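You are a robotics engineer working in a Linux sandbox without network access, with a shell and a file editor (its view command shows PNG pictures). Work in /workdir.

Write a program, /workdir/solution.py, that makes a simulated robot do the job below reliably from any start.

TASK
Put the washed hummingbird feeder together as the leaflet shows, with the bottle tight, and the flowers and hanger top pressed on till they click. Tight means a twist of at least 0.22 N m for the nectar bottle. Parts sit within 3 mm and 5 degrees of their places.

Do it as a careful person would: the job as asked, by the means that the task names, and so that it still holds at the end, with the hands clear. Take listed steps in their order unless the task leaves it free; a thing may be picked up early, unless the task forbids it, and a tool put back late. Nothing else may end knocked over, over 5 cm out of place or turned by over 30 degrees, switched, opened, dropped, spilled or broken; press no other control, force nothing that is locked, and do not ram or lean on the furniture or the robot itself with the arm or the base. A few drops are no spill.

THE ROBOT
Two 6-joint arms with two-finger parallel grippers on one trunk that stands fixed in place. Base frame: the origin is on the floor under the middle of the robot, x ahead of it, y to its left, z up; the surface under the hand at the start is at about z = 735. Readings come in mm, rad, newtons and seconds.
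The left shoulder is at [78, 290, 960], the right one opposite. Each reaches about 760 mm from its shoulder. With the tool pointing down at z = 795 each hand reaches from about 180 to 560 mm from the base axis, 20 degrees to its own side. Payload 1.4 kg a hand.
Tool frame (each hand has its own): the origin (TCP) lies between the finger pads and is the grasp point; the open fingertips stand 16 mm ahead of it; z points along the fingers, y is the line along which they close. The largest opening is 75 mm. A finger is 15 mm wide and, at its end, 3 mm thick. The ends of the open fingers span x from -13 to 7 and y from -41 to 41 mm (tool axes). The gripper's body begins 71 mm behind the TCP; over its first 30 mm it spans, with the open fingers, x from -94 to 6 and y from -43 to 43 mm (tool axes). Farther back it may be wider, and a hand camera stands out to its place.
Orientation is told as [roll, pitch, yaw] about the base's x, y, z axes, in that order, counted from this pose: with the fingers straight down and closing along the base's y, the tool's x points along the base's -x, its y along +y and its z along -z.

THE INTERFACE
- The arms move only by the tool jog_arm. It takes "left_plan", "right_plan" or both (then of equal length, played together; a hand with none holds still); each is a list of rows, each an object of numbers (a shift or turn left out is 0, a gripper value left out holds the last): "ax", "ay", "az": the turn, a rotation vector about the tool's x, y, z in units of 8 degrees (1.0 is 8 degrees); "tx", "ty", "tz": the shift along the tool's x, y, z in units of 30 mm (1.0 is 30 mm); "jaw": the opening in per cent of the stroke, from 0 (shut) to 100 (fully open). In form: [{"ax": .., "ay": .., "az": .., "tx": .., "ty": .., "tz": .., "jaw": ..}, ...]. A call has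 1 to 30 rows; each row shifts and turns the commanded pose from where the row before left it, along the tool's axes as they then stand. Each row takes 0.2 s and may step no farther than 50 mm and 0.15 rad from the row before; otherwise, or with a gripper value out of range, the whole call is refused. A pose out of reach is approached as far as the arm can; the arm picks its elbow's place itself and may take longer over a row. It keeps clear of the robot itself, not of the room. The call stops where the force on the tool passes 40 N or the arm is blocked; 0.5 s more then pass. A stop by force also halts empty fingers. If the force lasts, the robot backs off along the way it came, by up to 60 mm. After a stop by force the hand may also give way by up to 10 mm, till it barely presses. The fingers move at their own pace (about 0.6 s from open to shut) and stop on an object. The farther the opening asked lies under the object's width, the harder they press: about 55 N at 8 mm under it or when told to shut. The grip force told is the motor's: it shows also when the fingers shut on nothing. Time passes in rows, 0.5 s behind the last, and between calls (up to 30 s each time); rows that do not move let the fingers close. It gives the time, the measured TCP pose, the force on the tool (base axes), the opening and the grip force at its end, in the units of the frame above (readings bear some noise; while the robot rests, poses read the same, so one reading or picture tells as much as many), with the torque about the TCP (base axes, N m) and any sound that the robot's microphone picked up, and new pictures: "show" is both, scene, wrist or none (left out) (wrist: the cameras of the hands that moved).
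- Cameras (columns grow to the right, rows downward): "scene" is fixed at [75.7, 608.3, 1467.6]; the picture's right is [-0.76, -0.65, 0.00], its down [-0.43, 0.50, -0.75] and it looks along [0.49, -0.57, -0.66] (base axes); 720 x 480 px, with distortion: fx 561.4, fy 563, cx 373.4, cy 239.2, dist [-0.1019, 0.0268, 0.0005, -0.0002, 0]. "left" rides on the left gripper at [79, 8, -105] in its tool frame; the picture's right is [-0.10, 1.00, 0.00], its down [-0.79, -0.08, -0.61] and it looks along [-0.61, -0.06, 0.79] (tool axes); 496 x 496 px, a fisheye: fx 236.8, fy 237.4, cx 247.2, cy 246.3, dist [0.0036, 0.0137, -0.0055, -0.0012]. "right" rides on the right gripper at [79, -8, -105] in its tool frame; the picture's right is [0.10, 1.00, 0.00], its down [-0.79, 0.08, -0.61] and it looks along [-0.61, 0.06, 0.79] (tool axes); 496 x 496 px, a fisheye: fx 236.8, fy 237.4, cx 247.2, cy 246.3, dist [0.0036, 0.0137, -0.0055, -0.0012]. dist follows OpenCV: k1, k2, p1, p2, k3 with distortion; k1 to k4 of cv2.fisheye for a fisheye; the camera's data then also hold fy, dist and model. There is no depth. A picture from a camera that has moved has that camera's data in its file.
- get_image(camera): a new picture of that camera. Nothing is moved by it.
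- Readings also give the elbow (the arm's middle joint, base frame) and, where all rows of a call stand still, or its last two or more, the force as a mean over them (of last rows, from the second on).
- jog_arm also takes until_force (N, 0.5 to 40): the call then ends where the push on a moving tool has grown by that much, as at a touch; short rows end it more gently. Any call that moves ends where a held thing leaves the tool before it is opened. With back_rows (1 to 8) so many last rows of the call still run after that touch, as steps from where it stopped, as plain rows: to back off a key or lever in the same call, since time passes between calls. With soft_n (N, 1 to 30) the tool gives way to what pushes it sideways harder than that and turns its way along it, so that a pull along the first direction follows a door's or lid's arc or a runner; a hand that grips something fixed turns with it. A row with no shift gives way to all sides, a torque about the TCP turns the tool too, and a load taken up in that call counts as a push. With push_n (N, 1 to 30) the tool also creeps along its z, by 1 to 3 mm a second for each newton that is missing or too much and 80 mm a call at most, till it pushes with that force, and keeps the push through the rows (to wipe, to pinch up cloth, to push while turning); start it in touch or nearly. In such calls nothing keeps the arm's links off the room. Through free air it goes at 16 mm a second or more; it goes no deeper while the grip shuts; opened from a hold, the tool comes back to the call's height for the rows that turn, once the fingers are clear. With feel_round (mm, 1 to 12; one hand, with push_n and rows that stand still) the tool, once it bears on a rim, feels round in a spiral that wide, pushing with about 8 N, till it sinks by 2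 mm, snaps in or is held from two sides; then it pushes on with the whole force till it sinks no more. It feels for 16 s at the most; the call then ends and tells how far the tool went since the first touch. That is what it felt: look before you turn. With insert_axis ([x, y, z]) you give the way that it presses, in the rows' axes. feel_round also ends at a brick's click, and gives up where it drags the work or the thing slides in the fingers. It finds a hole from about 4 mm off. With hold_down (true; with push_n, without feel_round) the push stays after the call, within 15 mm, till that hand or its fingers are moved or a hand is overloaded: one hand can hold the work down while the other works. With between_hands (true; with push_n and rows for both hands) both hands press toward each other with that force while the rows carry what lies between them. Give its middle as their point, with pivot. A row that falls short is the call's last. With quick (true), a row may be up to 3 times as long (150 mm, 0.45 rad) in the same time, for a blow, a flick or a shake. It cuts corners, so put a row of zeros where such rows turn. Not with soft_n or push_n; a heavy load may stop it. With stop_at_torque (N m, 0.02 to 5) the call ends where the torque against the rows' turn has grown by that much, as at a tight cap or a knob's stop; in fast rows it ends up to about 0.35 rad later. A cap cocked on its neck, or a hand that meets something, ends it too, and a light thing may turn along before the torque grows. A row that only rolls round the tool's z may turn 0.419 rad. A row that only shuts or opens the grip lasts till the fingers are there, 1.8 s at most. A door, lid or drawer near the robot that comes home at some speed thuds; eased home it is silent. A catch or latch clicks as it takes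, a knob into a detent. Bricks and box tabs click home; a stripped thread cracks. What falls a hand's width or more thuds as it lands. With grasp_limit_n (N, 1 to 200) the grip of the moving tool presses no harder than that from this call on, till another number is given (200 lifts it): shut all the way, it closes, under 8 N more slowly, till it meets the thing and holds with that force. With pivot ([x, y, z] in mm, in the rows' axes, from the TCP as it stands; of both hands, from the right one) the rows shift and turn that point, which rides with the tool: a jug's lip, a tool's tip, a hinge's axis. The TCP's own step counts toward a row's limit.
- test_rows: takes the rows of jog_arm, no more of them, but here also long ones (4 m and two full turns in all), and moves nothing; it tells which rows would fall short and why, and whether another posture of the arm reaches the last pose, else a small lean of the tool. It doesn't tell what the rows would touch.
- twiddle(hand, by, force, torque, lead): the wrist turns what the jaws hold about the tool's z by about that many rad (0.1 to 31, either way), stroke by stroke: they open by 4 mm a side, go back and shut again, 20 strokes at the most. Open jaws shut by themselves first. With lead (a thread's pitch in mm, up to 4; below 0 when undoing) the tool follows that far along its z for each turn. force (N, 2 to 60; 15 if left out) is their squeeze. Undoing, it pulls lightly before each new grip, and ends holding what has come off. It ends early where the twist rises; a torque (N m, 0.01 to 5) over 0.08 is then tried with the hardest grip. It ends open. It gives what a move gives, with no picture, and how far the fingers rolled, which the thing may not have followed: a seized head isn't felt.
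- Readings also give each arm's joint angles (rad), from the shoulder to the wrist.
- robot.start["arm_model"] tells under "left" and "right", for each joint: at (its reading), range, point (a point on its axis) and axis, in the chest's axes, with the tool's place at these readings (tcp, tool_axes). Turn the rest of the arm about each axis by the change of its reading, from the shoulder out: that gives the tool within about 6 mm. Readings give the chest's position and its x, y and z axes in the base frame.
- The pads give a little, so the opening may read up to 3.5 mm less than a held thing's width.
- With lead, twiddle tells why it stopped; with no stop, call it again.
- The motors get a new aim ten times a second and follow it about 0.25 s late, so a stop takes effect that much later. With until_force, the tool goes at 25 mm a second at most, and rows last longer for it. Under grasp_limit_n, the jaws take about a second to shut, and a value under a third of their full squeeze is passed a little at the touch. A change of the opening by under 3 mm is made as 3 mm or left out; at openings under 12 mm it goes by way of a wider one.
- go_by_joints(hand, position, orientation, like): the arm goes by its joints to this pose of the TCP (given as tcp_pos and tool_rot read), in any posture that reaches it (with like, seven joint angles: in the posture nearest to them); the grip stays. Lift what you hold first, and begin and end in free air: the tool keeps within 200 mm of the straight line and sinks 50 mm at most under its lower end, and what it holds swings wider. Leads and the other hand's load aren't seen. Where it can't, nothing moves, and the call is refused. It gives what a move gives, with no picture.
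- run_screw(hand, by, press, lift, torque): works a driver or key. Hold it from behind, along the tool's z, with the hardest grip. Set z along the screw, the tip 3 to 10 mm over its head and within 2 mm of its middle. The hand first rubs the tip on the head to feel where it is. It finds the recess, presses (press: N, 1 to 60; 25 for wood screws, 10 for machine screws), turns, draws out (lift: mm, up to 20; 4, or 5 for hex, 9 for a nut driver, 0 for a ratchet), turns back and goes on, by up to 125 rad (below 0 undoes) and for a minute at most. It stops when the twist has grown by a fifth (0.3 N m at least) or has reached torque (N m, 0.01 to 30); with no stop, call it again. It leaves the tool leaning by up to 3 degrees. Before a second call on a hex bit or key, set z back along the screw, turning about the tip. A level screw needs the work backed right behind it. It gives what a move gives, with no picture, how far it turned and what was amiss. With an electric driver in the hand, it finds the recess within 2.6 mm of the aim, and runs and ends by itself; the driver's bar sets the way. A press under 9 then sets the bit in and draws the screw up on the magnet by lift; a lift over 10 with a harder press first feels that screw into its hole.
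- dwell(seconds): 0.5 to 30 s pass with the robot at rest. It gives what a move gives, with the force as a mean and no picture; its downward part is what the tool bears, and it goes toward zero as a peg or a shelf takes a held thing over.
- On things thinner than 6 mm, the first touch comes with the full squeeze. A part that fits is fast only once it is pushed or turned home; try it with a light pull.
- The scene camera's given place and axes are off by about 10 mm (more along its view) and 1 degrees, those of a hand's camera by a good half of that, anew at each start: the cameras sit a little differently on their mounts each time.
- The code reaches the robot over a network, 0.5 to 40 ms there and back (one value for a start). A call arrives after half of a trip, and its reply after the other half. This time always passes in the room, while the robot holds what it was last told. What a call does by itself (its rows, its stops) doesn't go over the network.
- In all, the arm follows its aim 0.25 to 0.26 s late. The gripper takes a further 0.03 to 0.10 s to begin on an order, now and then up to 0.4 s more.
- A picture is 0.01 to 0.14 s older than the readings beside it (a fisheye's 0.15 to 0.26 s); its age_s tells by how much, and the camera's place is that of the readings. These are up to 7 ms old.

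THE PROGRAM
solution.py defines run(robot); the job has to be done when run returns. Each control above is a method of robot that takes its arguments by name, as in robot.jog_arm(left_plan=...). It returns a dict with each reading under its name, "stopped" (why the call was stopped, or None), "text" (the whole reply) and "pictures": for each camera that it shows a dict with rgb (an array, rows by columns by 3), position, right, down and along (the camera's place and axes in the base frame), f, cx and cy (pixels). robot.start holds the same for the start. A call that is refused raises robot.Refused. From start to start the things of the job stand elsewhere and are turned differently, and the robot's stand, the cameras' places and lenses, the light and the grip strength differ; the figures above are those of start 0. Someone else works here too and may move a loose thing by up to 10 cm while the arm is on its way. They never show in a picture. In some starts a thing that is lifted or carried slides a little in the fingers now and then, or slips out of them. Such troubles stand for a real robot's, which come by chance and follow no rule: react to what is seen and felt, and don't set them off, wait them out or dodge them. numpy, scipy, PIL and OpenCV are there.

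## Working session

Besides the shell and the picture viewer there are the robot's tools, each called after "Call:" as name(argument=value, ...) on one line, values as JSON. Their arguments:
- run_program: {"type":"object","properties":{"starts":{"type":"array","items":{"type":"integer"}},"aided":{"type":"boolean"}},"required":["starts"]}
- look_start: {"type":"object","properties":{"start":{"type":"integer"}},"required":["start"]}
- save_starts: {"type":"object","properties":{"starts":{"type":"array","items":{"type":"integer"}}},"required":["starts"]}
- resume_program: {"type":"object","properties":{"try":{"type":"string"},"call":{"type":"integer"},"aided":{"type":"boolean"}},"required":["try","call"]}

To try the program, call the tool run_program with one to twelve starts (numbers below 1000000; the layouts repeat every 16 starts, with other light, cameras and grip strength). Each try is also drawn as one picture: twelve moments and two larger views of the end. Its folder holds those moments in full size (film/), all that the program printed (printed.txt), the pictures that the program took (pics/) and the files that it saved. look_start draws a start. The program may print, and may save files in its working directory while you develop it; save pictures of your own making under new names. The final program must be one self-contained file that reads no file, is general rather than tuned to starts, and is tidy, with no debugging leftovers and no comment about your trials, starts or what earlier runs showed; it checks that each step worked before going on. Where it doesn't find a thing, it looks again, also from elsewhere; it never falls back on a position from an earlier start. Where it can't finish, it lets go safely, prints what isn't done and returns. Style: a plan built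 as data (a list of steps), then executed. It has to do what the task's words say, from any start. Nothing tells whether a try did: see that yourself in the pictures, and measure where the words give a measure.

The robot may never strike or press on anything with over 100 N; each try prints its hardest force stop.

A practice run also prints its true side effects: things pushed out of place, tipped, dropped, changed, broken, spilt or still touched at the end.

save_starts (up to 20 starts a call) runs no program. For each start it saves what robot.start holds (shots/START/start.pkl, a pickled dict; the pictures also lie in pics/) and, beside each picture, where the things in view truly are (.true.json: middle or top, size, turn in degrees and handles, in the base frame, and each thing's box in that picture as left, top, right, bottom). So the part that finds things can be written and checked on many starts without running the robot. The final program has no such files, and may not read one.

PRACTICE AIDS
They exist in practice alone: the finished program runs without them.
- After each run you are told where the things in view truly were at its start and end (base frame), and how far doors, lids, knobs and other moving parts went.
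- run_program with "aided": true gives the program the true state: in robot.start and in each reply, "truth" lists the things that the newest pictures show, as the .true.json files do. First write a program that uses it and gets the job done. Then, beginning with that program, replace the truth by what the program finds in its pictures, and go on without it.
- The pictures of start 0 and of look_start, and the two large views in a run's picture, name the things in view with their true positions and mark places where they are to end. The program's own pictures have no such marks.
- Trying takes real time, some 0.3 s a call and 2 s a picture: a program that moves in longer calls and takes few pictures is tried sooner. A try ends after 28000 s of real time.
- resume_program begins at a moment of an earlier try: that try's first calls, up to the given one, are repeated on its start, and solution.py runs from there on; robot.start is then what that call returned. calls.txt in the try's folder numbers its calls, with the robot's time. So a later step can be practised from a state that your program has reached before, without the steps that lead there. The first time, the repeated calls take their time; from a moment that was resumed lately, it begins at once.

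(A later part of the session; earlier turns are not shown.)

```bash
cd /workdir; cat dev/src/j_hands.py
```

```text
from i_look import *  # dev
# ---------------------------------------------------------------------------
# Taking, setting down and fitting
# ---------------------------------------------------------------------------

SIDESTEP = np.array([0.012, 0, 0, 0, 0.025, 0.04])  # more than the friction holds back the joints that a hop does not move


def opening(width):
    return min(width + SLACK, WIDEST)


def usable(world, arm, pose, width, ignore):
    """Whether the arm reaches the pose and the hand has room there."""
    return arm.leeway(arm.joints(pose)) > 0 and world.room(pose[None], hand_skin(round(width)), ignore)[0] > -0.5


def take(world, leg, part):
    """Picks the part up as planned, led by what the hand's camera shows on the way."""
    arm, planned = leg.arm, part.pose
    grip = inv(planned) @ leg.pick

    def pick():
        return aligned(part.kind, part.pose, planned) @ grip

    arm.jaws(opening(leg.width))
    go(world, arm, backed(leg.pick))
    see(world, arm, part)
    log("  found", gap(leg.pick, pick()))  # dev
    if norm(gap(leg.pick, pick()) * [1, 1, 1, 50, 50, 50]) > 15 or not usable(world, arm, pick(), opening(leg.width), [part]):
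        raise Mishap(f"the {part.kind} lies otherwise than it seemed to")
    log("  raw", gap(part.pose, part.seen)[:3])  # dev
    if part not in world.feeder:
        part.pose = shift(np.clip(gap(part.seen, part.pose)[:3] / 2, -1.5, 1.5)) @ part.seen
    arm.glide(backed(pick(), 14), 7)
    arm.settle(backed(pick(), 14), 1.5, 3)
    arm.glide(pick(), 4)
    for _ in range(3):
        arm.settle(pick(), 1.0, 4)
        with suppress(*[Mishap] * (part.failures > 1)):  # at another try, the look from above has to do
            see_closely(world, arm, part, arm.look())
        log("  at", gap(arm.pose, pick()))  # dev
        if norm(gap(arm.pose, pick())[:3]) < 2:
            break
    if abs(gap(pick(), arm.pose)[:3]).max() > 5:
        raise Mishap(f"the fingers do not get to the {part.kind}")
    arm.ease()
    arm.in_hand = inv(arm.pose) @ part.pose
    if not arm.pinch(leg.width):
        raise Mishap(f"the fingers missed the {part.kind}")
    arm.held, arm.clicked = part, False
    lift(arm, 25)
    if part not in world.feeder:
        view = arm.look()
        see_held(world, arm, view)
        sketch(view, [(part.shape, part.pose)], "held")  # dev


def lift(arm, height):
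    """Raises the hand straight up, as far as it reaches."""
    path = arm.joints(line(arm.pose, shift(Z * height) @ arm.pose, 6))
    arm.follow(path[np.cumprod(arm.leeway(path) > -0.03) > 0])


def let_go(arm):
    """Opens the fingers and backs off."""
    arm.ease()
    arm.held = None
    arm.jaws(opening(arm.width))
    path = arm.joints(line(arm.pose, backed(arm.pose, max(35, 0.7 * arm.width)), 7))
    arm.follow(path[np.cumprod(arm.leeway(path) > -0.03) > 0])


def set_down(world, arm, pose):
    """Sets the held part down at the pose."""
    part, carried = arm.held, world.carried(arm.held)
    go(world, arm, shift(Z * 20) @ pose @ inv(arm.in_hand))
    view = arm.look()
    world.put(part, arm.pose @ arm.in_hand)
    with suppress(Mishap):
        see_closely(world, arm, part, view)
    arm.in_hand = inv(arm.pose) @ part.pose
    take_stock(world, view, held=part)
    pose = aligned(part.kind, pose, part.pose)
    poses = [T for T in shift(np.outer((0, 3, 6, 10), Z)) @ pose if usable(world, arm, T @ inv(arm.in_hand), arm.width, carried)]
    if not poses or world.room(pose[None], part_skin(part.kind), carried)[0] < -1.5:
        raise Mishap(f"there is no room to set the {part.kind} down")
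    pose = poses[0]
    arm.settle(shift(Z * 12) @ pose @ inv(arm.in_hand), 1.5, 3)
    arm.glide(shift(Z * -3) @ pose @ inv(arm.in_hand), 3)
    world.put(part, pose)
    let_go(arm)
    see(world, arm, part)


def press(arm, point, force):
    """Presses the point of the tool down, up to the force or a click, and eases off again."""
    rest, step = arm.aim, np.clip(force / 3, 2, 3)
    with suppress(Mishap):
        for _ in range(14):
            arm.command([arm.aim + arm.lead(-step * Z, point) * k / 2 for k in (1, 2)])
            log("    press", arm.force, arm.pose[:3, 3])  # dev
            if arm.clicked or arm.force[2] > force:
                break
        arm.command(sweep(arm.aim, rest))


def touch_down(arm, goal):
    """Lowers the tool over the goal until it meets something, at most down to the goal."""
    for _ in range(10):
        miss = gap(arm.pose, goal)
        arm.glide(nudge(arm.pose, np.maximum(miss, np.r_[[-np.inf] * 2, -2.5, [-np.inf] * 3]) * 0.8))
        log("    touch", gap(goal, arm.pose), arm.force)  # dev
        if arm.force[2] > 3.2 or gap(goal, arm.pose)[2] < 1:
            break


def drag(world, arm, part, pose, way):
    """Draws a part along the way, with a corner of the shut fingertips."""
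    pose, planned = shift(-hook(part, way)) @ pose, hook(part, way)
    arm.jaws(0)
    go(world, arm, shift(planned + 25 * Z) @ pose)
    see(world, arm, part)
    log("  found", hook(part, way) - planned, gap(part.pose, part.seen)[:3])  # dev
    if norm(hook(part, way) - planned) > 15:
        raise Mishap(f"the {part.kind} lies otherwise than it seemed to")
    part.pose = part.seen
    arm.glide(shift(hook(part, way) + 10 * Z) @ pose, 5)
    arm.settle(shift(hook(part, way) + 7 * Z) @ pose, 1.5, 3)
    see_closely(world, arm, part, arm.look())
    touch_down(arm, shift(hook(part, way) + world.shake * world.rng.normal(size=3) * (1, 1, 0) - 9 * Z) @ pose)
    start = arm.pose
    log("  bearing", gap(shift(hook(part, way)) @ pose, start))  # dev
    sketch(arm.look(), [(part.shape, part.pose)], "bearing")  # dev
    for piece in np.array_split(way, len(way) // 3 + 1):
        arm.follow(arm.joints(shift(piece + Z * gap(start, arm.pose)[2]) @ start))
        log("  dragged", gap(start, arm.pose), arm.force)  # dev
        if slipped := gap(start, arm.pose)[2] < -6:
            break
    sketch(arm.look(), [(part.shape, shift(gap(start, arm.pose)[:3]) @ part.pose)], "dragged")  # dev
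    arm.command(sweep(arm.aim, arm.q, 10))
    world.put(part, shift(gap(start, arm.pose)[:3] * (1, 1, 0) * (not slipped)) @ part.pose)
    lift(arm, 30)
    see(world, arm, part)
    if norm(hook(part, way) - planned) < 8:
        raise Mishap(f"the {part.kind} did not come along")


def stand_off(world, arm, seat, *borne):
    """Looks at the held part and its seat together; gives the seat, turned as the part is.

    Where a Mishap is to be borne, what cannot be seen is taken to be where it was."""
    part, view = arm.held, arm.look()
    part.pose = arm.pose @ arm.in_hand
    with suppress(*borne):
        see_feeder(world, view, world.base(part.kind))
    with suppress(*borne):
        see_held(world, arm, view)
    sketch(view, [(part.shape, part.pose), (world.base(part.kind).shape, world.base(part.kind).pose, (0, 255, 255))], "fit")  # dev
    return aligned(part.kind, world.seat(*seat), part.pose)


def hop(arm, move, height):
    """Shifts the command by a move while lifted. Each joint comes in from the same side, and so rests as it did before."""
    start = arm.tool(arm.aim)
    goal = move @ start
    if norm(gap(start, goal)[:2]) > 45:
        raise Mishap("the held part is far from its seat")
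    top = max(start[2, 3], goal[2, 3]) + height
    over = [shift(Z * (top - T[2, 3])) @ T for T in (start, goal)]
    up, down = arm.joints(line(start, over[0], 8)), arm.joints(line(over[1], goal, 3))
    above = arm.joints(over[1])
    arm.command(np.vstack([up, sweep(up[-1], above + SIDESTEP), above + SIDESTEP, above, above, down]))


def is_caught(world, arm, seat):
    """Whether the bottle's nut has taken the thread: a light pull then does not lift it off the post."""
    rest, start = arm.aim, arm.tool(arm.aim)
    arm.command(arm.joints(line(start, shift(Z * 26) @ start, 5)))
    goal = stand_off(world, arm, seat, Mishap)
    log("  pulled", gap(goal, arm.held.pose), arm.force)  # dev
    caught = gap(goal, arm.held.pose)[2] < JOINTS["bottle"].ledge + 3
    arm.command(sweep(arm.aim, rest, 4))
    return caught


def lower(world, arm, seat, goal):
    """Slides the held part down its peg."""
    part = arm.held
    for _ in range(4):
        miss = gap(part.pose, goal)
        miss[:3] = *miss[:2].clip(-1.5, 1.5), miss[2] - 3
        miss[3:] *= rad(0.7 if part.kind == "cover" else 2) < norm(miss[3:]) < rad(6)
        arm.glide(nudge(part.pose, miss) @ inv(arm.in_hand), 3)
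        goal = stand_off(world, arm, seat, Mishap)
        log("  lower", gap(goal, part.pose), arm.force)  # dev
        if gap(goal, part.pose)[2] < 2.5 or arm.force[2] > 4:
            break
    press(arm, part.middle, 2.5)


def goes_home(world, arm, seat, goal):
    """After a try at the peg: takes the held part home if it has gone on, and tells whether it has."""
    part, joint = arm.held, JOINTS[seat[0]]
    off = gap(goal, part.pose)
    if joint.clicks and arm.clicked:
        return True
    if norm(off[:2]) > 4:
        return False
    if part.kind == "bottle":
        return is_caught(world, arm, seat)
    if off[2] > joint.ledge - 3:
        return False
    if joint.clicks:
        press(arm, part.middle, 24)
        if not arm.clicked:
            raise Mishap(f"the {part.kind} does not click")
    else:
        lower(world, arm, seat, goal)
    return True


def next_spot(missed):
    """Where, from its seeming place, the peg most likely is, after tries at these spots have missed it."""
    spots = np.mgrid[-14:15, -14:15].reshape(2, -1).T * 0.25
    odds = (1 + (spots ** 2).sum(1) / 4) ** -3
    for spot in missed:
        odds *= 1 - 0.85 * np.exp(-((spots - spot) ** 2).sum(1) / 0.8)
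    return spots[(np.exp(-((spots[:, None] - spots) ** 2).sum(2)) @ odds).argmax()]


def line_up(world, arm, seat, hover):
    """Brings the held part to rest so high over its seat."""
    part = arm.held
    for round_ in range(5):
        goal = stand_off(world, arm, seat)
        log("  enter", round_, 0, gap(goal, part.pose), arm.force)  # dev
        if round_ == 0 and not usable(world, arm, goal @ inv(arm.in_hand), arm.width, [part]):
            raise Mishap(f"the {part.kind} cannot be fitted with this grip")
        miss = gap(part.pose, shift(Z * hover) @ goal)
        miss[3:] *= norm(miss[3:]) > rad(0.7 if part.kind == "cover" else 2.5) or round_ == 0
        if round_ == 4 or (round_ > 0 and norm(miss * [1, 1, 0.4, 25, 25, 25]) < 1.2):
            return miss
        hop(arm, nudge(part.pose, miss) @ inv(part.pose), 12)


def fit_on(world, arm, seat, pose):
    """Puts the held part on its seat, trying spot after spot till it sinks over the peg; pose is where it was planned to sit."""
    part, ledge = arm.held, JOINTS[seat[0]].ledge
    hover, depth = ledge + 4 + 6 * (part.kind == "cover"), ledge - 10
    go(world, arm, shift(Z * (ledge + 18)) @ pose @ inv(arm.in_hand))
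    miss = line_up(world, arm, seat, hover) + np.r_[0, 0, depth - hover, 0, 0, 0]
    missed, aim, stood = [], np.zeros(2), world.dish.pose
    for _ in range(14):
        hop(arm, nudge(part.pose, miss) @ inv(part.pose), 12 + (hover - depth) * bool(missed))
        goal = stand_off(world, arm, seat, Mishap)
        log("  enter", 10 + len(missed), 1, gap(goal, part.pose), arm.force)  # dev
        landed = arm.aim
        if goes_home(world, arm, seat, goal):
            break
        if arm.aim is not landed:
            goal = stand_off(world, arm, seat, Mishap)
        if norm(gap(stood, world.dish.pose)[:2]) > 12:
            raise Mishap(f"the {part.kind} pushes the feeder along")
        # It rests on the peg, and so its distance from the camera is known.
        along, excess = unit(gap(arm.pose @ arm.mount, part.pose)[:3]), gap(goal, part.pose)[2] - ledge
        if along[2] < -0.35 and abs(excess) < 7 and (abs(excess) > 1.2 or not missed):
            part.pose = shift(-excess * along / along[2]) @ part.pose
            arm.in_hand = inv(arm.pose) @ part.pose
        miss = gap(part.pose, goal)
        missed.append(-miss[:2])
        chance = (missed[-1] - aim) * 0.35 * (norm(missed[-1] - aim) < 1.8 and len(missed) > 1)  # of the miss, this much will not repeat
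        aim = next_spot(missed)
        miss[:3] = *(miss[:2] + aim + chance), 0
        miss[3:] *= norm(miss[3:]) > rad(0.7 if part.kind == "cover" else 2.5)
    else:
        raise Mishap(f"the {part.kind} does not go on")
    part.pose = shift(Z * THREAD * (part.kind == "bottle")) @ aligned(part.kind, world.seat(*seat), part.pose)
    world.mounted[seat] = part
    let_go(arm)
    check_seat(world, arm, seat)


def check_seat(world, arm, seat):
    part, view = world.mounted[seat], arm.look()
    see_feeder(world, view, world.base(part.kind))
    follow_part(world, view, part, arm.pose)
    sketch(view, [(p.shape, p.pose) for p in world.feeder], "check")  # dev
    miss = gap(aligned(part.kind, world.seat(*seat), part.pose), part.pose)
    log("  seated", seat, miss)  # dev
    if part.kind in ("perch", "cover") and (norm(miss[:3]) > 2.2 or norm(miss[3:]) > rad(4)):
        del world.mounted[seat]
        raise Mishap(f"the {part.kind} does not sit right")


# ---------------------------------------------------------------------------
# Screwing the bottle down
# ---------------------------------------------------------------------------

STROKE = 105  # degrees
TIGHT = 0.29  # N m as read: the twist asked for, the wrist's friction and a margin


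def plan_stroke(world):
    """The arm and its grip, from the bottle's foot, for the easiest stroke."""
    foot = shift(world.mounted["bottle", 0].pose[:3, 3])
    options, poses, found = grips("bottle"), foot @ frame(about(2, rad(np.arange(0, -360, -15)))), []
    lean = np.degrees(np.arccos(-options.poses[:, 2, 2]))
    for arm in world.arms:
        cost = effort(world, arm, "bottle", poses, [world.mounted["bottle", 0]])
        cost = np.mean([np.roll(cost, -k, 0) for k in range(STROKE // 15 + 1)], axis=0) + options.costs + 0.04 * lean
        n, g = np.unravel_index(cost.argmin(), cost.shape)
        found.append((cost[n, g], arm, inv(foot) @ poses[n] @ options.poses[g]))
    cost, arm, grip = min(found, key=lambda option: option[0])
    log("stroke", arm.name, cost, grip[:3, 3], angle(grip[:3, 2], -Z))  # dev
    if cost == np.inf:
        raise Mishap("the bottle cannot be turned where it stands")
    return arm, grip


def twist(arm, foot, grip, step, force):
    """Grips the bottle, bears down on it and turns it through a stroke; tells whether it came up tight on the way."""
    arm.settle(foot @ grip, 1.2, 4)
    arm.jaws(0)
    if not 48 < arm.width < 60:
        raise Mishap("the fingers missed the bottle")
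    idle, felt = arm.aim - arm.q, [0, 0]
    for _ in range(int(np.ceil(force / 4))):
        arm.command([arm.aim + arm.lead(-Z * force / np.ceil(force / 4), foot[:3, 3])])
    calm, pressed = arm.twist(foot[:3, 3]), arm.pose
    for turned in np.arange(step, STROKE + 1, step):
        goal = foot @ turn(-Z * rad(turned)) @ inv(foot) @ pressed
        goal[2, 3] = arm.pose[2, 3] - PITCH * step / 360
        arm.glide(goal)
        felt.append(arm.twist(foot[:3, 3]) - calm / 2)
        log("    twist", turned, gap(goal, arm.pose), arm.force, arm.moment * 1000, felt[-1])  # dev
        tight = min(felt[-3:]) > TIGHT or felt[-1] > 2 * TIGHT
        if tight:
            break
    for _ in range(2):
        arm.command(sweep(arm.aim, arm.q + idle))
    arm.jaws(WIDEST)
    return tight


def tighten(world):
    """Runs the bottle down stroke by stroke. Once the dish turns along, it bears down so that the mat holds the dish."""
    bottle = world.mounted["bottle", 0]
    arm, grip = plan_stroke(world)
    arm.jaws(WIDEST)
    go(world, arm, backed(shift(bottle.pose[:3, 3]) @ grip, 45))
    see_feeder(world, arm.look(), world.dish)
    arm.glide(shift(bottle.pose[:3, 3]) @ grip, 6)
    down, stood = False, world.dish.pose
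    for _ in range(16):
        foot, before = shift(bottle.pose[:3, 3]), world.dish.pose
        tight = twist(arm, foot, grip, *((5, 26) if down else (STROKE / 5, 3)))
        turned = heading(arm.pose @ inv(grip))
        arm.follow(arm.joints(foot @ frame(about(2, np.linspace(turned, 0, 2 + int(abs(turned) / 0.12)))) @ grip))
        view = arm.look()
        see_feeder(world, view, world.dish, spun=True)
        screen(view, world, bottle)
        fit = best_fit([view], bottle.shape, bottle.pose, spread((0.3, 0.3, 1.5), 0.3), 3)
        rise = gap(world.seat("bottle", 0), fit.pose)[2]
        bottle.pose = shift(Z * rise) @ world.seat("bottle", 0)
        sketch(view, [(p.shape, p.pose) for p in world.feeder], "screw")  # dev
        log("  stroked", tight, rise, fit.score, gap(before, world.dish.pose))  # dev
        world.tight = tight and down and rise < 2.5
        down = down or tight or abs(heading(inv(before) @ world.dish.pose)) > rad(6) or rise < 0.5
        if world.tight or norm(gap(stood, world.dish.pose)[:2]) > 25:
            break
    let_go(arm)
```

```bash
cd /workdir; cat dev/src/i_look.py dev/src/c_vision.py
```

```text
from h_start import *  # dev
# ---------------------------------------------------------------------------
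# Looking: over the table, at one part, at what a hand holds, at the feeder
# ---------------------------------------------------------------------------

# Hand places for a look over the table: x, y to the arm's side, z, azimuth to that side, lean.
LOOKOUTS = [(330, 400, 935, 10, 15), (520, 400, 935, 10, 35), (510, 110, 935, -20, 35), (330, 110, 935, -25, 15)]
FAR_LOOKOUTS = [(630, 250, 860, 0, 40), (610, 420, 860, 10, 40)]


def lookouts(arm, places, middle, rng=None):
    for place in places:
        x, y, z, azimuth, lean = place + (rng.uniform(-1, 1, 5) * (40, 90, 0, 30, 8) if rng else np.zeros(5))
        pose = frame(upright(rad(azimuth * arm.side), rad(lean)), (x, middle + y * arm.side, z))
        while not at_ease(arm, pose, 0.08) and pose[0, 3] > 250:
            pose = shift(10 * unit((arm.root - pose[:3, 3]) * [1, 1, 0])) @ pose
        yield pose


def survey(world):
    """Finds the mat and the parts, with both hands' cameras from above."""
    views, dish = [], world.dish.pose
    grey = apply(dish, np.mgrid[-120:121:8, -120:121:8, :1].reshape(3, -1).T)
    for arm in world.arms[::-1]:
        own = []
        for pose in lookouts(arm, LOOKOUTS, dish[1, 3]):
            with suppress(Mishap):
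                go(world, arm, pose)
            own.append(arm.look())
        colours = [view.sample(view.rgb, view.project(grey[view.sees(grey)])[None])[0] for view in own if view.sees(grey).any()]
        arm.white = np.median(np.vstack(colours), axis=0)
        for view in own:
            view.balance(arm.white)
        views += own
    world.mat, world.floor = find_mat(views, dish), TABLE_TOP
    for view in views:
        take_stock(world, view, recheck=world.loose())
    world.missed = apply(world.mat, (MAT_HALF[0], 0, 0))
    seek(world, LOOKS)
    log("mat", world.mat[:3, 3], np.degrees(heading(world.mat)), missing(world))  # dev


def missing(world):
    return [kind for kind, looks in LOOKS.items() if sum(part.kind == kind for part in world.parts) < looks.count]


def seek(world, kinds):
    """Looks from new places, beginning near where a part was last missed, until no part of these kinds is missing."""
    places = [(arm, pose) for arm in world.arms for pose in lookouts(arm, LOOKOUTS + FAR_LOOKOUTS, world.mat[1, 3], world.rng)]
    near = world.missed
    while places and set(kinds) & set(missing(world)):
        arm, pose = places.pop(int(np.argmin([norm((pose[:3, 3] - near)[:2]) for _, pose in places])))
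        if world.room(pose[None], hand_skin(75))[0] > 20:
            arm.jaws(WIDEST)
            go(world, arm, pose)
            take_stock(world, arm.look())


def look_at(world, arm, part):
    """Sees a loose part afresh, and what lies round it; tells whether it is still there.

    If its colour does not show it in its old place, its edges may."""
    was, part.merit, view = part.pose, -np.inf, arm.look()
    take_stock(world, view, recheck=[part])
    if part.merit == -np.inf or norm(part.middle - apply(was, part.shape.middle)) > 0.9 * part.shape.radius:
        screen(view, world, part)
        fit = best_fit([view], part.shape, was, spread(6, 4) + spread(0, (0, 0, 20 * (part.kind in ROUND)), was), 12)
        log("  by edges", part.kind, fit.score, fit.count, gap(was, fit.pose), part.merit)  # dev
        if fit.score > max(0.42, part.merit) and fit.count > 60:
            part.pose, part.merit = fit.pose, -np.inf
            note(world, Part(part.kind, fit.pose, fit.score - 0.3), view.pose[:3, 3])
        elif part.merit == -np.inf:
            if view.sees(apply(was, grains(part.kind)[0])).mean() < 0.5:
                raise Mishap(f"the {part.kind} is hidden")
            world.forget(part)
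    return part in world.parts


def see(world, arm, part):
    """Sees the feeder or a loose part afresh."""
    if part in world.feeder:
        see_feeder(world, arm.look(), world.dish)
    elif not look_at(world, arm, part):
        raise Mishap(f"the {part.kind} is gone from its place")


def sight_line(view, part):
    """Axes whose z runs from the camera to the part."""
    return swing(Z, unit(part.middle - view.pose[:3, 3]))


def follow_part(world, view, part, axes):
    """Brings a part's pose up to date. One view hardly tells its distance, so that is kept unless it has plainly slid."""
    screen(view, world, part)
    spin = spread(0, (0, 0, 12 * (part.kind in ROUND)), part.pose)
    near = best_fit([view], part.shape, part.pose, spread((1.5, 1.5, 0.15), 2, sight_line(view, part)) + spin, 3)
    far = best_fit([view], part.shape, part.pose, spread((4, 1, 4), (2, 10, 2), axes) + 4 * spin, 5)
    needed = near.score + 0.1 + 0.005 * angle(far.pose[:3, 2], part.pose[:3, 2])
    fit = far if far.score > needed and far.count > max(0.6 * near.count, 40) else near
    log("    follow", part.kind, near.score, far.score, near.count, gap(part.pose, fit.pose))  # dev
    if fit.score < 0.25:
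        raise Mishap(f"the {part.kind} is not where it should be")
    part.pose = fit.pose


def see_closely(world, arm, part, view):
    """Refines the pose of the feeder or a loose part that is at the fingers."""
    if part in world.feeder:
        see_feeder(world, view, world.dish)
    else:
        follow_part(world, view, part, arm.pose)
    sketch(view, [(part.shape, part.pose)], "close")  # dev


def see_held(world, arm, view):
    arm.held.pose = arm.pose @ arm.in_hand
    follow_part(world, view, arm.held, arm.pose)
    arm.in_hand = inv(arm.pose) @ arm.held.pose


def see_feeder(world, view, base, spun=False):
    """Brings the feeder's pose up to date, and that of one of its parts with the most care."""
    screen(view, world, *world.feeder)
    whole = Shape.joined([(part.shape, inv(base.pose) @ part.pose) for part in world.feeder])
    fit = best_fit([view], whole, base.pose, spread(3, (0.7, 0.7, 15 if spun else 2)), 8 if spun else 4)
    if fit.score < 0.4:
        starts = [shift(x, y, 0) @ base.pose @ turn(Z * rad(yaw))
                  for x, y in itertools.product((-90, -45, 0, 45, 90), repeat=2) for yaw in (0, 25, -25)]
        moved = [fit_shape([view], whole, T, spread((18, 18, 3), (1, 1, 10))) for T in starts]
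        fit = max([fit] + [f for f in moved if f.score > 0.42 and f.count > max(0.6 * fit.count, 200)], key=lambda f: f.score)
    log("    feeder", fit.score, fit.count, gap(base.pose, fit.pose))  # dev
    world.located = fit.score > 0.3
    if not world.located:
        raise Mishap("the feeder is not where it should be")
    world.put(base, fit.pose)
    if len(world.feeder) > 1:
        screen(view, world, base)
        fine = fit_shape([view], base.shape, base.pose, spread(0.5, (0.2, 0.2, 0.5)), search=False)
        log("    fine", fine.score, fine.count, gap(base.pose, fine.pose))  # dev
        if fine.score > 0.4:
            world.put(base, fine.pose)


def find_feeder(world):
    """Looks for the feeder from above."""
    arm = world.arms[int(2.5 * world.shake) % 2]
    top = max(apply(part.pose, part.shape.corners)[:, 2].max() for part in world.feeder)
    for pose in vantages(world, arm, max(top, UNSEEN) + 40, 1):
        arm.jaws(WIDEST)
        go(world, arm, pose)
        see_feeder(world, arm.look(), world.dish)
from a_geom import *  # dev
# ---------------------------------------------------------------------------
# Pictures, and fitting a shape's edges to them
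# ---------------------------------------------------------------------------

# Rows: brightness, and mixes of r, g, b that stand out on green, yellow and red plastic.
CHANNELS = np.array([[0.3, 0.5, 0.2], [-1, 1, 0], [-0.5, 1, -0.5], [0.6, -1.4, 0]], np.float32)

EDGE_NOISE = 0.7  # px; neighbouring edge points err together

Fit = namedtuple("Fit", "pose cov score count")


def camera_pose(picture):
    return trued(frame(np.array([picture["right"], picture["down"], picture["along"]]).T, picture["position"]))


class View:
    """A picture and the pose of its camera (x right, y down, z ahead)."""

    def __init__(self, picture, pose, white=(180, 180, 180)):
        self.rgb = np.asarray(picture["rgb"])
        self.balance(white)
        self.pose = pose
        self.focal = np.array([picture["f"], picture.get("fy", picture["f"])])
        self.centre = np.array([picture["cx"], picture["cy"]])
        self.dist = np.array(picture["dist"], float)
        self.fisheye = picture["model"] == "fisheye"
        self.screens = []  # (shape, pose, margin) of what stands in the way
        linear = 180 * (self.rgb / np.float32(180)) ** 2.2  # blur leaves edges in their place only in linear light
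        smooth = cv2.GaussianBlur(linear, (0, 0), 0.6) @ CHANNELS.T
        self.slopes = [cv2.Scharr(smooth, cv2.CV_32F, *d) / 32 for d in ((1, 0), (0, 1))]
        self.light = 2.2 * cv2.GaussianBlur(smooth[..., 0], (0, 0), 1.5) + 8

    def balance(self, white):
        self.hsv = cv2.cvtColor((self.rgb / white).astype(np.float32), cv2.COLOR_RGB2HSV)

    def project(self, p):
        q = apply(inv(self.pose), p)
        r = np.maximum(norm(q[..., :2], axis=-1, keepdims=True), 1e-9)
        k = self.dist
        if self.fisheye:
            a = np.minimum(np.arctan2(r, q[..., 2:]), 1.5)
            bent = a * np.polyval([k[3], k[2], k[1], k[0], 1], a * a)
        else:
            a = np.minimum(r / np.maximum(q[..., 2:], 1e-6), 1.5)
            bent = a * np.polyval([k[4], k[1], k[0], 1], a * a)
        return q[..., :2] / r * bent * self.focal + self.centre

    def rays(self, uv):
        uv = np.asarray(uv, float).reshape(-1, 1, 2)
        K = np.array([[self.focal[0], 0, self.centre[0]], [0, self.focal[1], self.centre[1]], [0, 0, 1]])
        flat = (cv2.fisheye.undistortPoints if self.fisheye else cv2.undistortPoints)(uv, K, self.dist)
        return unit(np.c_[flat[:, 0], np.ones(len(uv))]) @ self.pose[:3, :3].T

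    def on_level(self, uv, z):
        """Where the sight lines through pixels meet the height z."""
        rays, eye = self.rays(uv), self.pose[:3, 3]
        return eye + rays * (z - eye[2]) / np.minimum(rays[:, 2:], -1e-3)

    def inside(self, uv):
        height, width = self.rgb.shape[:2]
        ok = (uv > 3).all(-1) & (uv[..., 0] < width - 4) & (uv[..., 1] < height - 4)
        return ok & (norm(uv - self.centre, axis=-1) < 258) if self.fisheye else ok

    def sees(self, p):
        ok = self.inside(self.project(p))
        for shape, pose, margin in self.screens:
            back = inv(pose)
            ok[ok] = ~shape.hides(apply(back, self.pose[:3, 3]), apply(back, p[ok]), margin)
        return ok

    def sample(self, image, uv):
        uv = uv.astype(np.float32)
        return cv2.remap(image, uv[..., 0], uv[..., 1], cv2.INTER_LINEAR, borderMode=cv2.BORDER_REPLICATE)


class Outline:
    """The edge points of a shape that a view shows, and how they move with the shape."""

    def __init__(self, view, shape, pose, most=400):
        eye = apply(inv(pose), view.pose[:3, 3])
        e = shape.edges
        sight = unit(eye - e["p"])
        c1, c2 = (sight * e["n1"]).sum(1), (sight * e["n2"]).sum(1)
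        rim = (c1 > 0) != (c2 > 0)
        crease = e["sharp"] & (np.minimum(c1, c2) > 0.12)
        index = np.flatnonzero(np.where(e["hole"], c1 > 0.2, rim | crease))
        index = index[view.sees(apply(pose, e["p"][index]))]
        index = index[~shape.hides(eye, e["p"][index])]
        self.count = len(index)
        if len(index) > most:
            index = index[np.linspace(0, len(index) - 1, most).astype(int)]
        e, c1, c2, rim = e[index], c1[index], c2[index], rim[index]
        self.view, self.edges, self.rim = view, e, rim & ~e["hole"]
        # "face" is the visible (else the upper) face; the picture normal points off it.
        up1, up2 = e["n1"] @ pose[2, :3], e["n2"] @ pose[2, :3]
        first = (e["hole"] | np.where(rim, c1 > 0, up1 > up2))[:, None]
        face, other = np.where(first, e["n1"], e["n2"]), np.where(first, e["n2"], e["n1"])
        off = unit(other - face * (other * face).sum(1, keepdims=True))
        outward = np.where(self.rim[:, None], face + other, off) @ pose[:3, :3].T
        self.lit = e["hole"] | (e["sharp"] & (e["colour"] == WHITE) & (face @ pose[2, :3] > 0.8))
        p = apply(pose, e["p"])
        self.uv = view.project(p)
        slope = np.stack([view.project(p + 0.01 * d) - self.uv for d in np.eye(3)], -1) / 0.01
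        self.along = unit(np.einsum("nij,nj->ni", slope, e["along"] @ pose[:3, :3].T))
        self.normal = self.along[:, ::-1] * [1, -1]
        self.normal *= np.where(np.einsum("ni,nij,nj->n", self.normal, slope, outward) < 0, -1, 1)[:, None]
        pull = np.einsum("ni,nij->nj", self.normal, slope)
        self.J = np.c_[pull, np.cross(p - pose[:3, 3], pull)]

    def peaks(self, offsets):
        """Where along its normal the picture looks like each edge, and how much."""
        view, colour = self.view, self.edges["colour"]
        uv = self.uv[:, None] + offsets[None, :, None] * self.normal[:, None]
        gx, gy = (sum(view.sample(g, uv + d * self.along[:, None]) for d in (-1, 0, 1)) / 3 for g in view.slopes)
        across = gx * self.normal[:, :1, None] + gy * self.normal[:, 1:, None]
        lengthwise = gx * self.along[:, :1, None] + gy * self.along[:, 1:, None]
        bright = across[..., 0]
        bright = np.where(self.lit[:, None], -bright, abs(bright))
        bright = np.where((colour == BLACK)[:, None] & self.rim[:, None], across[..., 0], bright)
        bright = np.maximum(bright - 0.5 * abs(lengthwise[..., 0]), 0)
        rows, tinted = np.arange(len(colour)), np.isin(colour, (GREEN, YELLOW, RED))
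        channel = np.where(tinted, colour, 0)
        tint = -across[rows, :, channel] - 0.5 * abs(lengthwise[rows, :, channel])
        mixed = np.maximum(tint + 0.4 * bright, 0)
        strength = np.where((tinted & self.rim)[:, None], mixed, np.where(tinted[:, None], 0.7, 1) * bright)
        a, b, c = strength[:, :-2], strength[:, 1:-1], strength[:, 2:]
        peak = (b > a) & (b >= c)
        place = offsets[1:-1] + (offsets[1] - offsets[0]) * 0.5 * (a - c) / np.minimum(a - 2 * b + c, -1e-9) * peak
        b = b / view.sample(view.light, uv[:, 1:-1])
        return place, peak * b ** 2 / (b ** 2 + 0.02 ** 2) * (b / (b + 0.05) + 0.6) / 1.4


def fit_shape(views, shape, pose, cov, start=None, search=True):
    """The pose near (pose, cov) at which the shape's edges best match the views."""
    prior, weight = pose, np.linalg.inv(cov)
    pose = prior if start is None else start
    rng = np.random.default_rng(0)
    stages = ([2.5, 0.9] if search else []) + [None, None, None]
    for blur, stage in zip((2.0, 1.2, 1.5, 0.8, 0.6)[-len(stages):], stages):
        outlines = [o for o in (Outline(v, shape, pose) for v in views) if len(o.uv)]
        if sum(len(o.uv) for o in outlines) < 12:
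            return Fit(prior, cov, 0.0, 0)
        J = np.vstack([o.J for o in outlines])
        sigma = np.sqrt(np.einsum("ni,ij,nj->n", J, cov, J))
        reach = np.ceil(np.clip(stage * np.percentile(sigma, 80), 4, 32)) if stage else 4
        offsets = np.arange(-reach, reach + 0.1, 0.5)
        place, mass = map(np.vstack, zip(*(o.peaks(offsets) for o in outlines)))
        away = gap(prior, pose)
        if stage:
            step = vote(J, mass, offsets[1:-1], cov * (stage / 2.5) ** 2, weight, away, blur, rng)
        else:
            step = np.zeros(6)
            for _ in range(4):
                miss = place - (J @ step)[:, None]
                like = mass * np.exp(-0.5 * (miss / blur) ** 2)
                best = like.argmax(1)[:, None]
                w, target = (np.take_along_axis(a, best, 1)[:, 0] for a in (like, place))
                info = (J.T * w) @ J / EDGE_NOISE ** 2 + weight
                step = np.linalg.solve(info, (J.T * w) @ target / EDGE_NOISE ** 2 - weight @ away)
        pose = nudge(pose, step)
    return Fit(pose, np.linalg.inv(info), float(w.mean()), sum(o.count for o in outlines))


def best_fit(views, shape, pose, cov, tries):
    """The best of several fits, begun at the pose and at random places round it."""
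    steps = np.random.default_rng(0).multivariate_normal(np.zeros(6), cov, tries, method="eigh")
    steps[0] = 0
    fits = [fit_shape(views, shape, pose, cov, search=False)] + [fit_shape(views, shape, pose, cov, nudge(pose, step)) for step in steps]
    return max(fits, key=lambda fit: fit.score)


def vote(J, mass, offsets, cov, weight, away, blur, rng, tries=1500):
    """Random search for the nudge that lays most edge points on picture edges."""
    keep = np.linspace(0, len(J) - 1, min(len(J), 200)).astype(int)
    J, mass = J[keep].astype(np.float32), mass[keep]
    middle, rows = np.zeros(6), np.arange(len(J))
    for width in (2.0 * blur, 1.5 * blur, 1.2 * blur, blur, 0.8 * blur):
        field = np.zeros(mass.shape, np.float32)
        for k in range(-int(5 * width), int(5 * width) + 1):
            lo, hi = max(k, 0), mass.shape[1] + min(k, 0)
            if hi > lo:
                field[:, lo:hi] = np.maximum(field[:, lo:hi], mass[:, lo - k:hi - k] * np.exp(-0.125 * (k / width) ** 2))
        field[:, [0, -1]] = 0
        steps = np.vstack([middle, rng.multivariate_normal(middle, cov, tries, method="eigh")])
        cells = np.clip(np.rint((steps.astype(np.float32) @ J.T - offsets[0]) * 2), 0, len(offsets) - 1).astype(int)
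        total = steps + away
        score = field[rows, cells].mean(1) - 0.004 * ((total @ weight) * total).sum(1)
        best = steps[np.argsort(-score)[:30]]
        middle = best[0]
        cov = (best - middle).T @ (best - middle) / len(best) * 0.7 + cov * 0.03
    return middle
```

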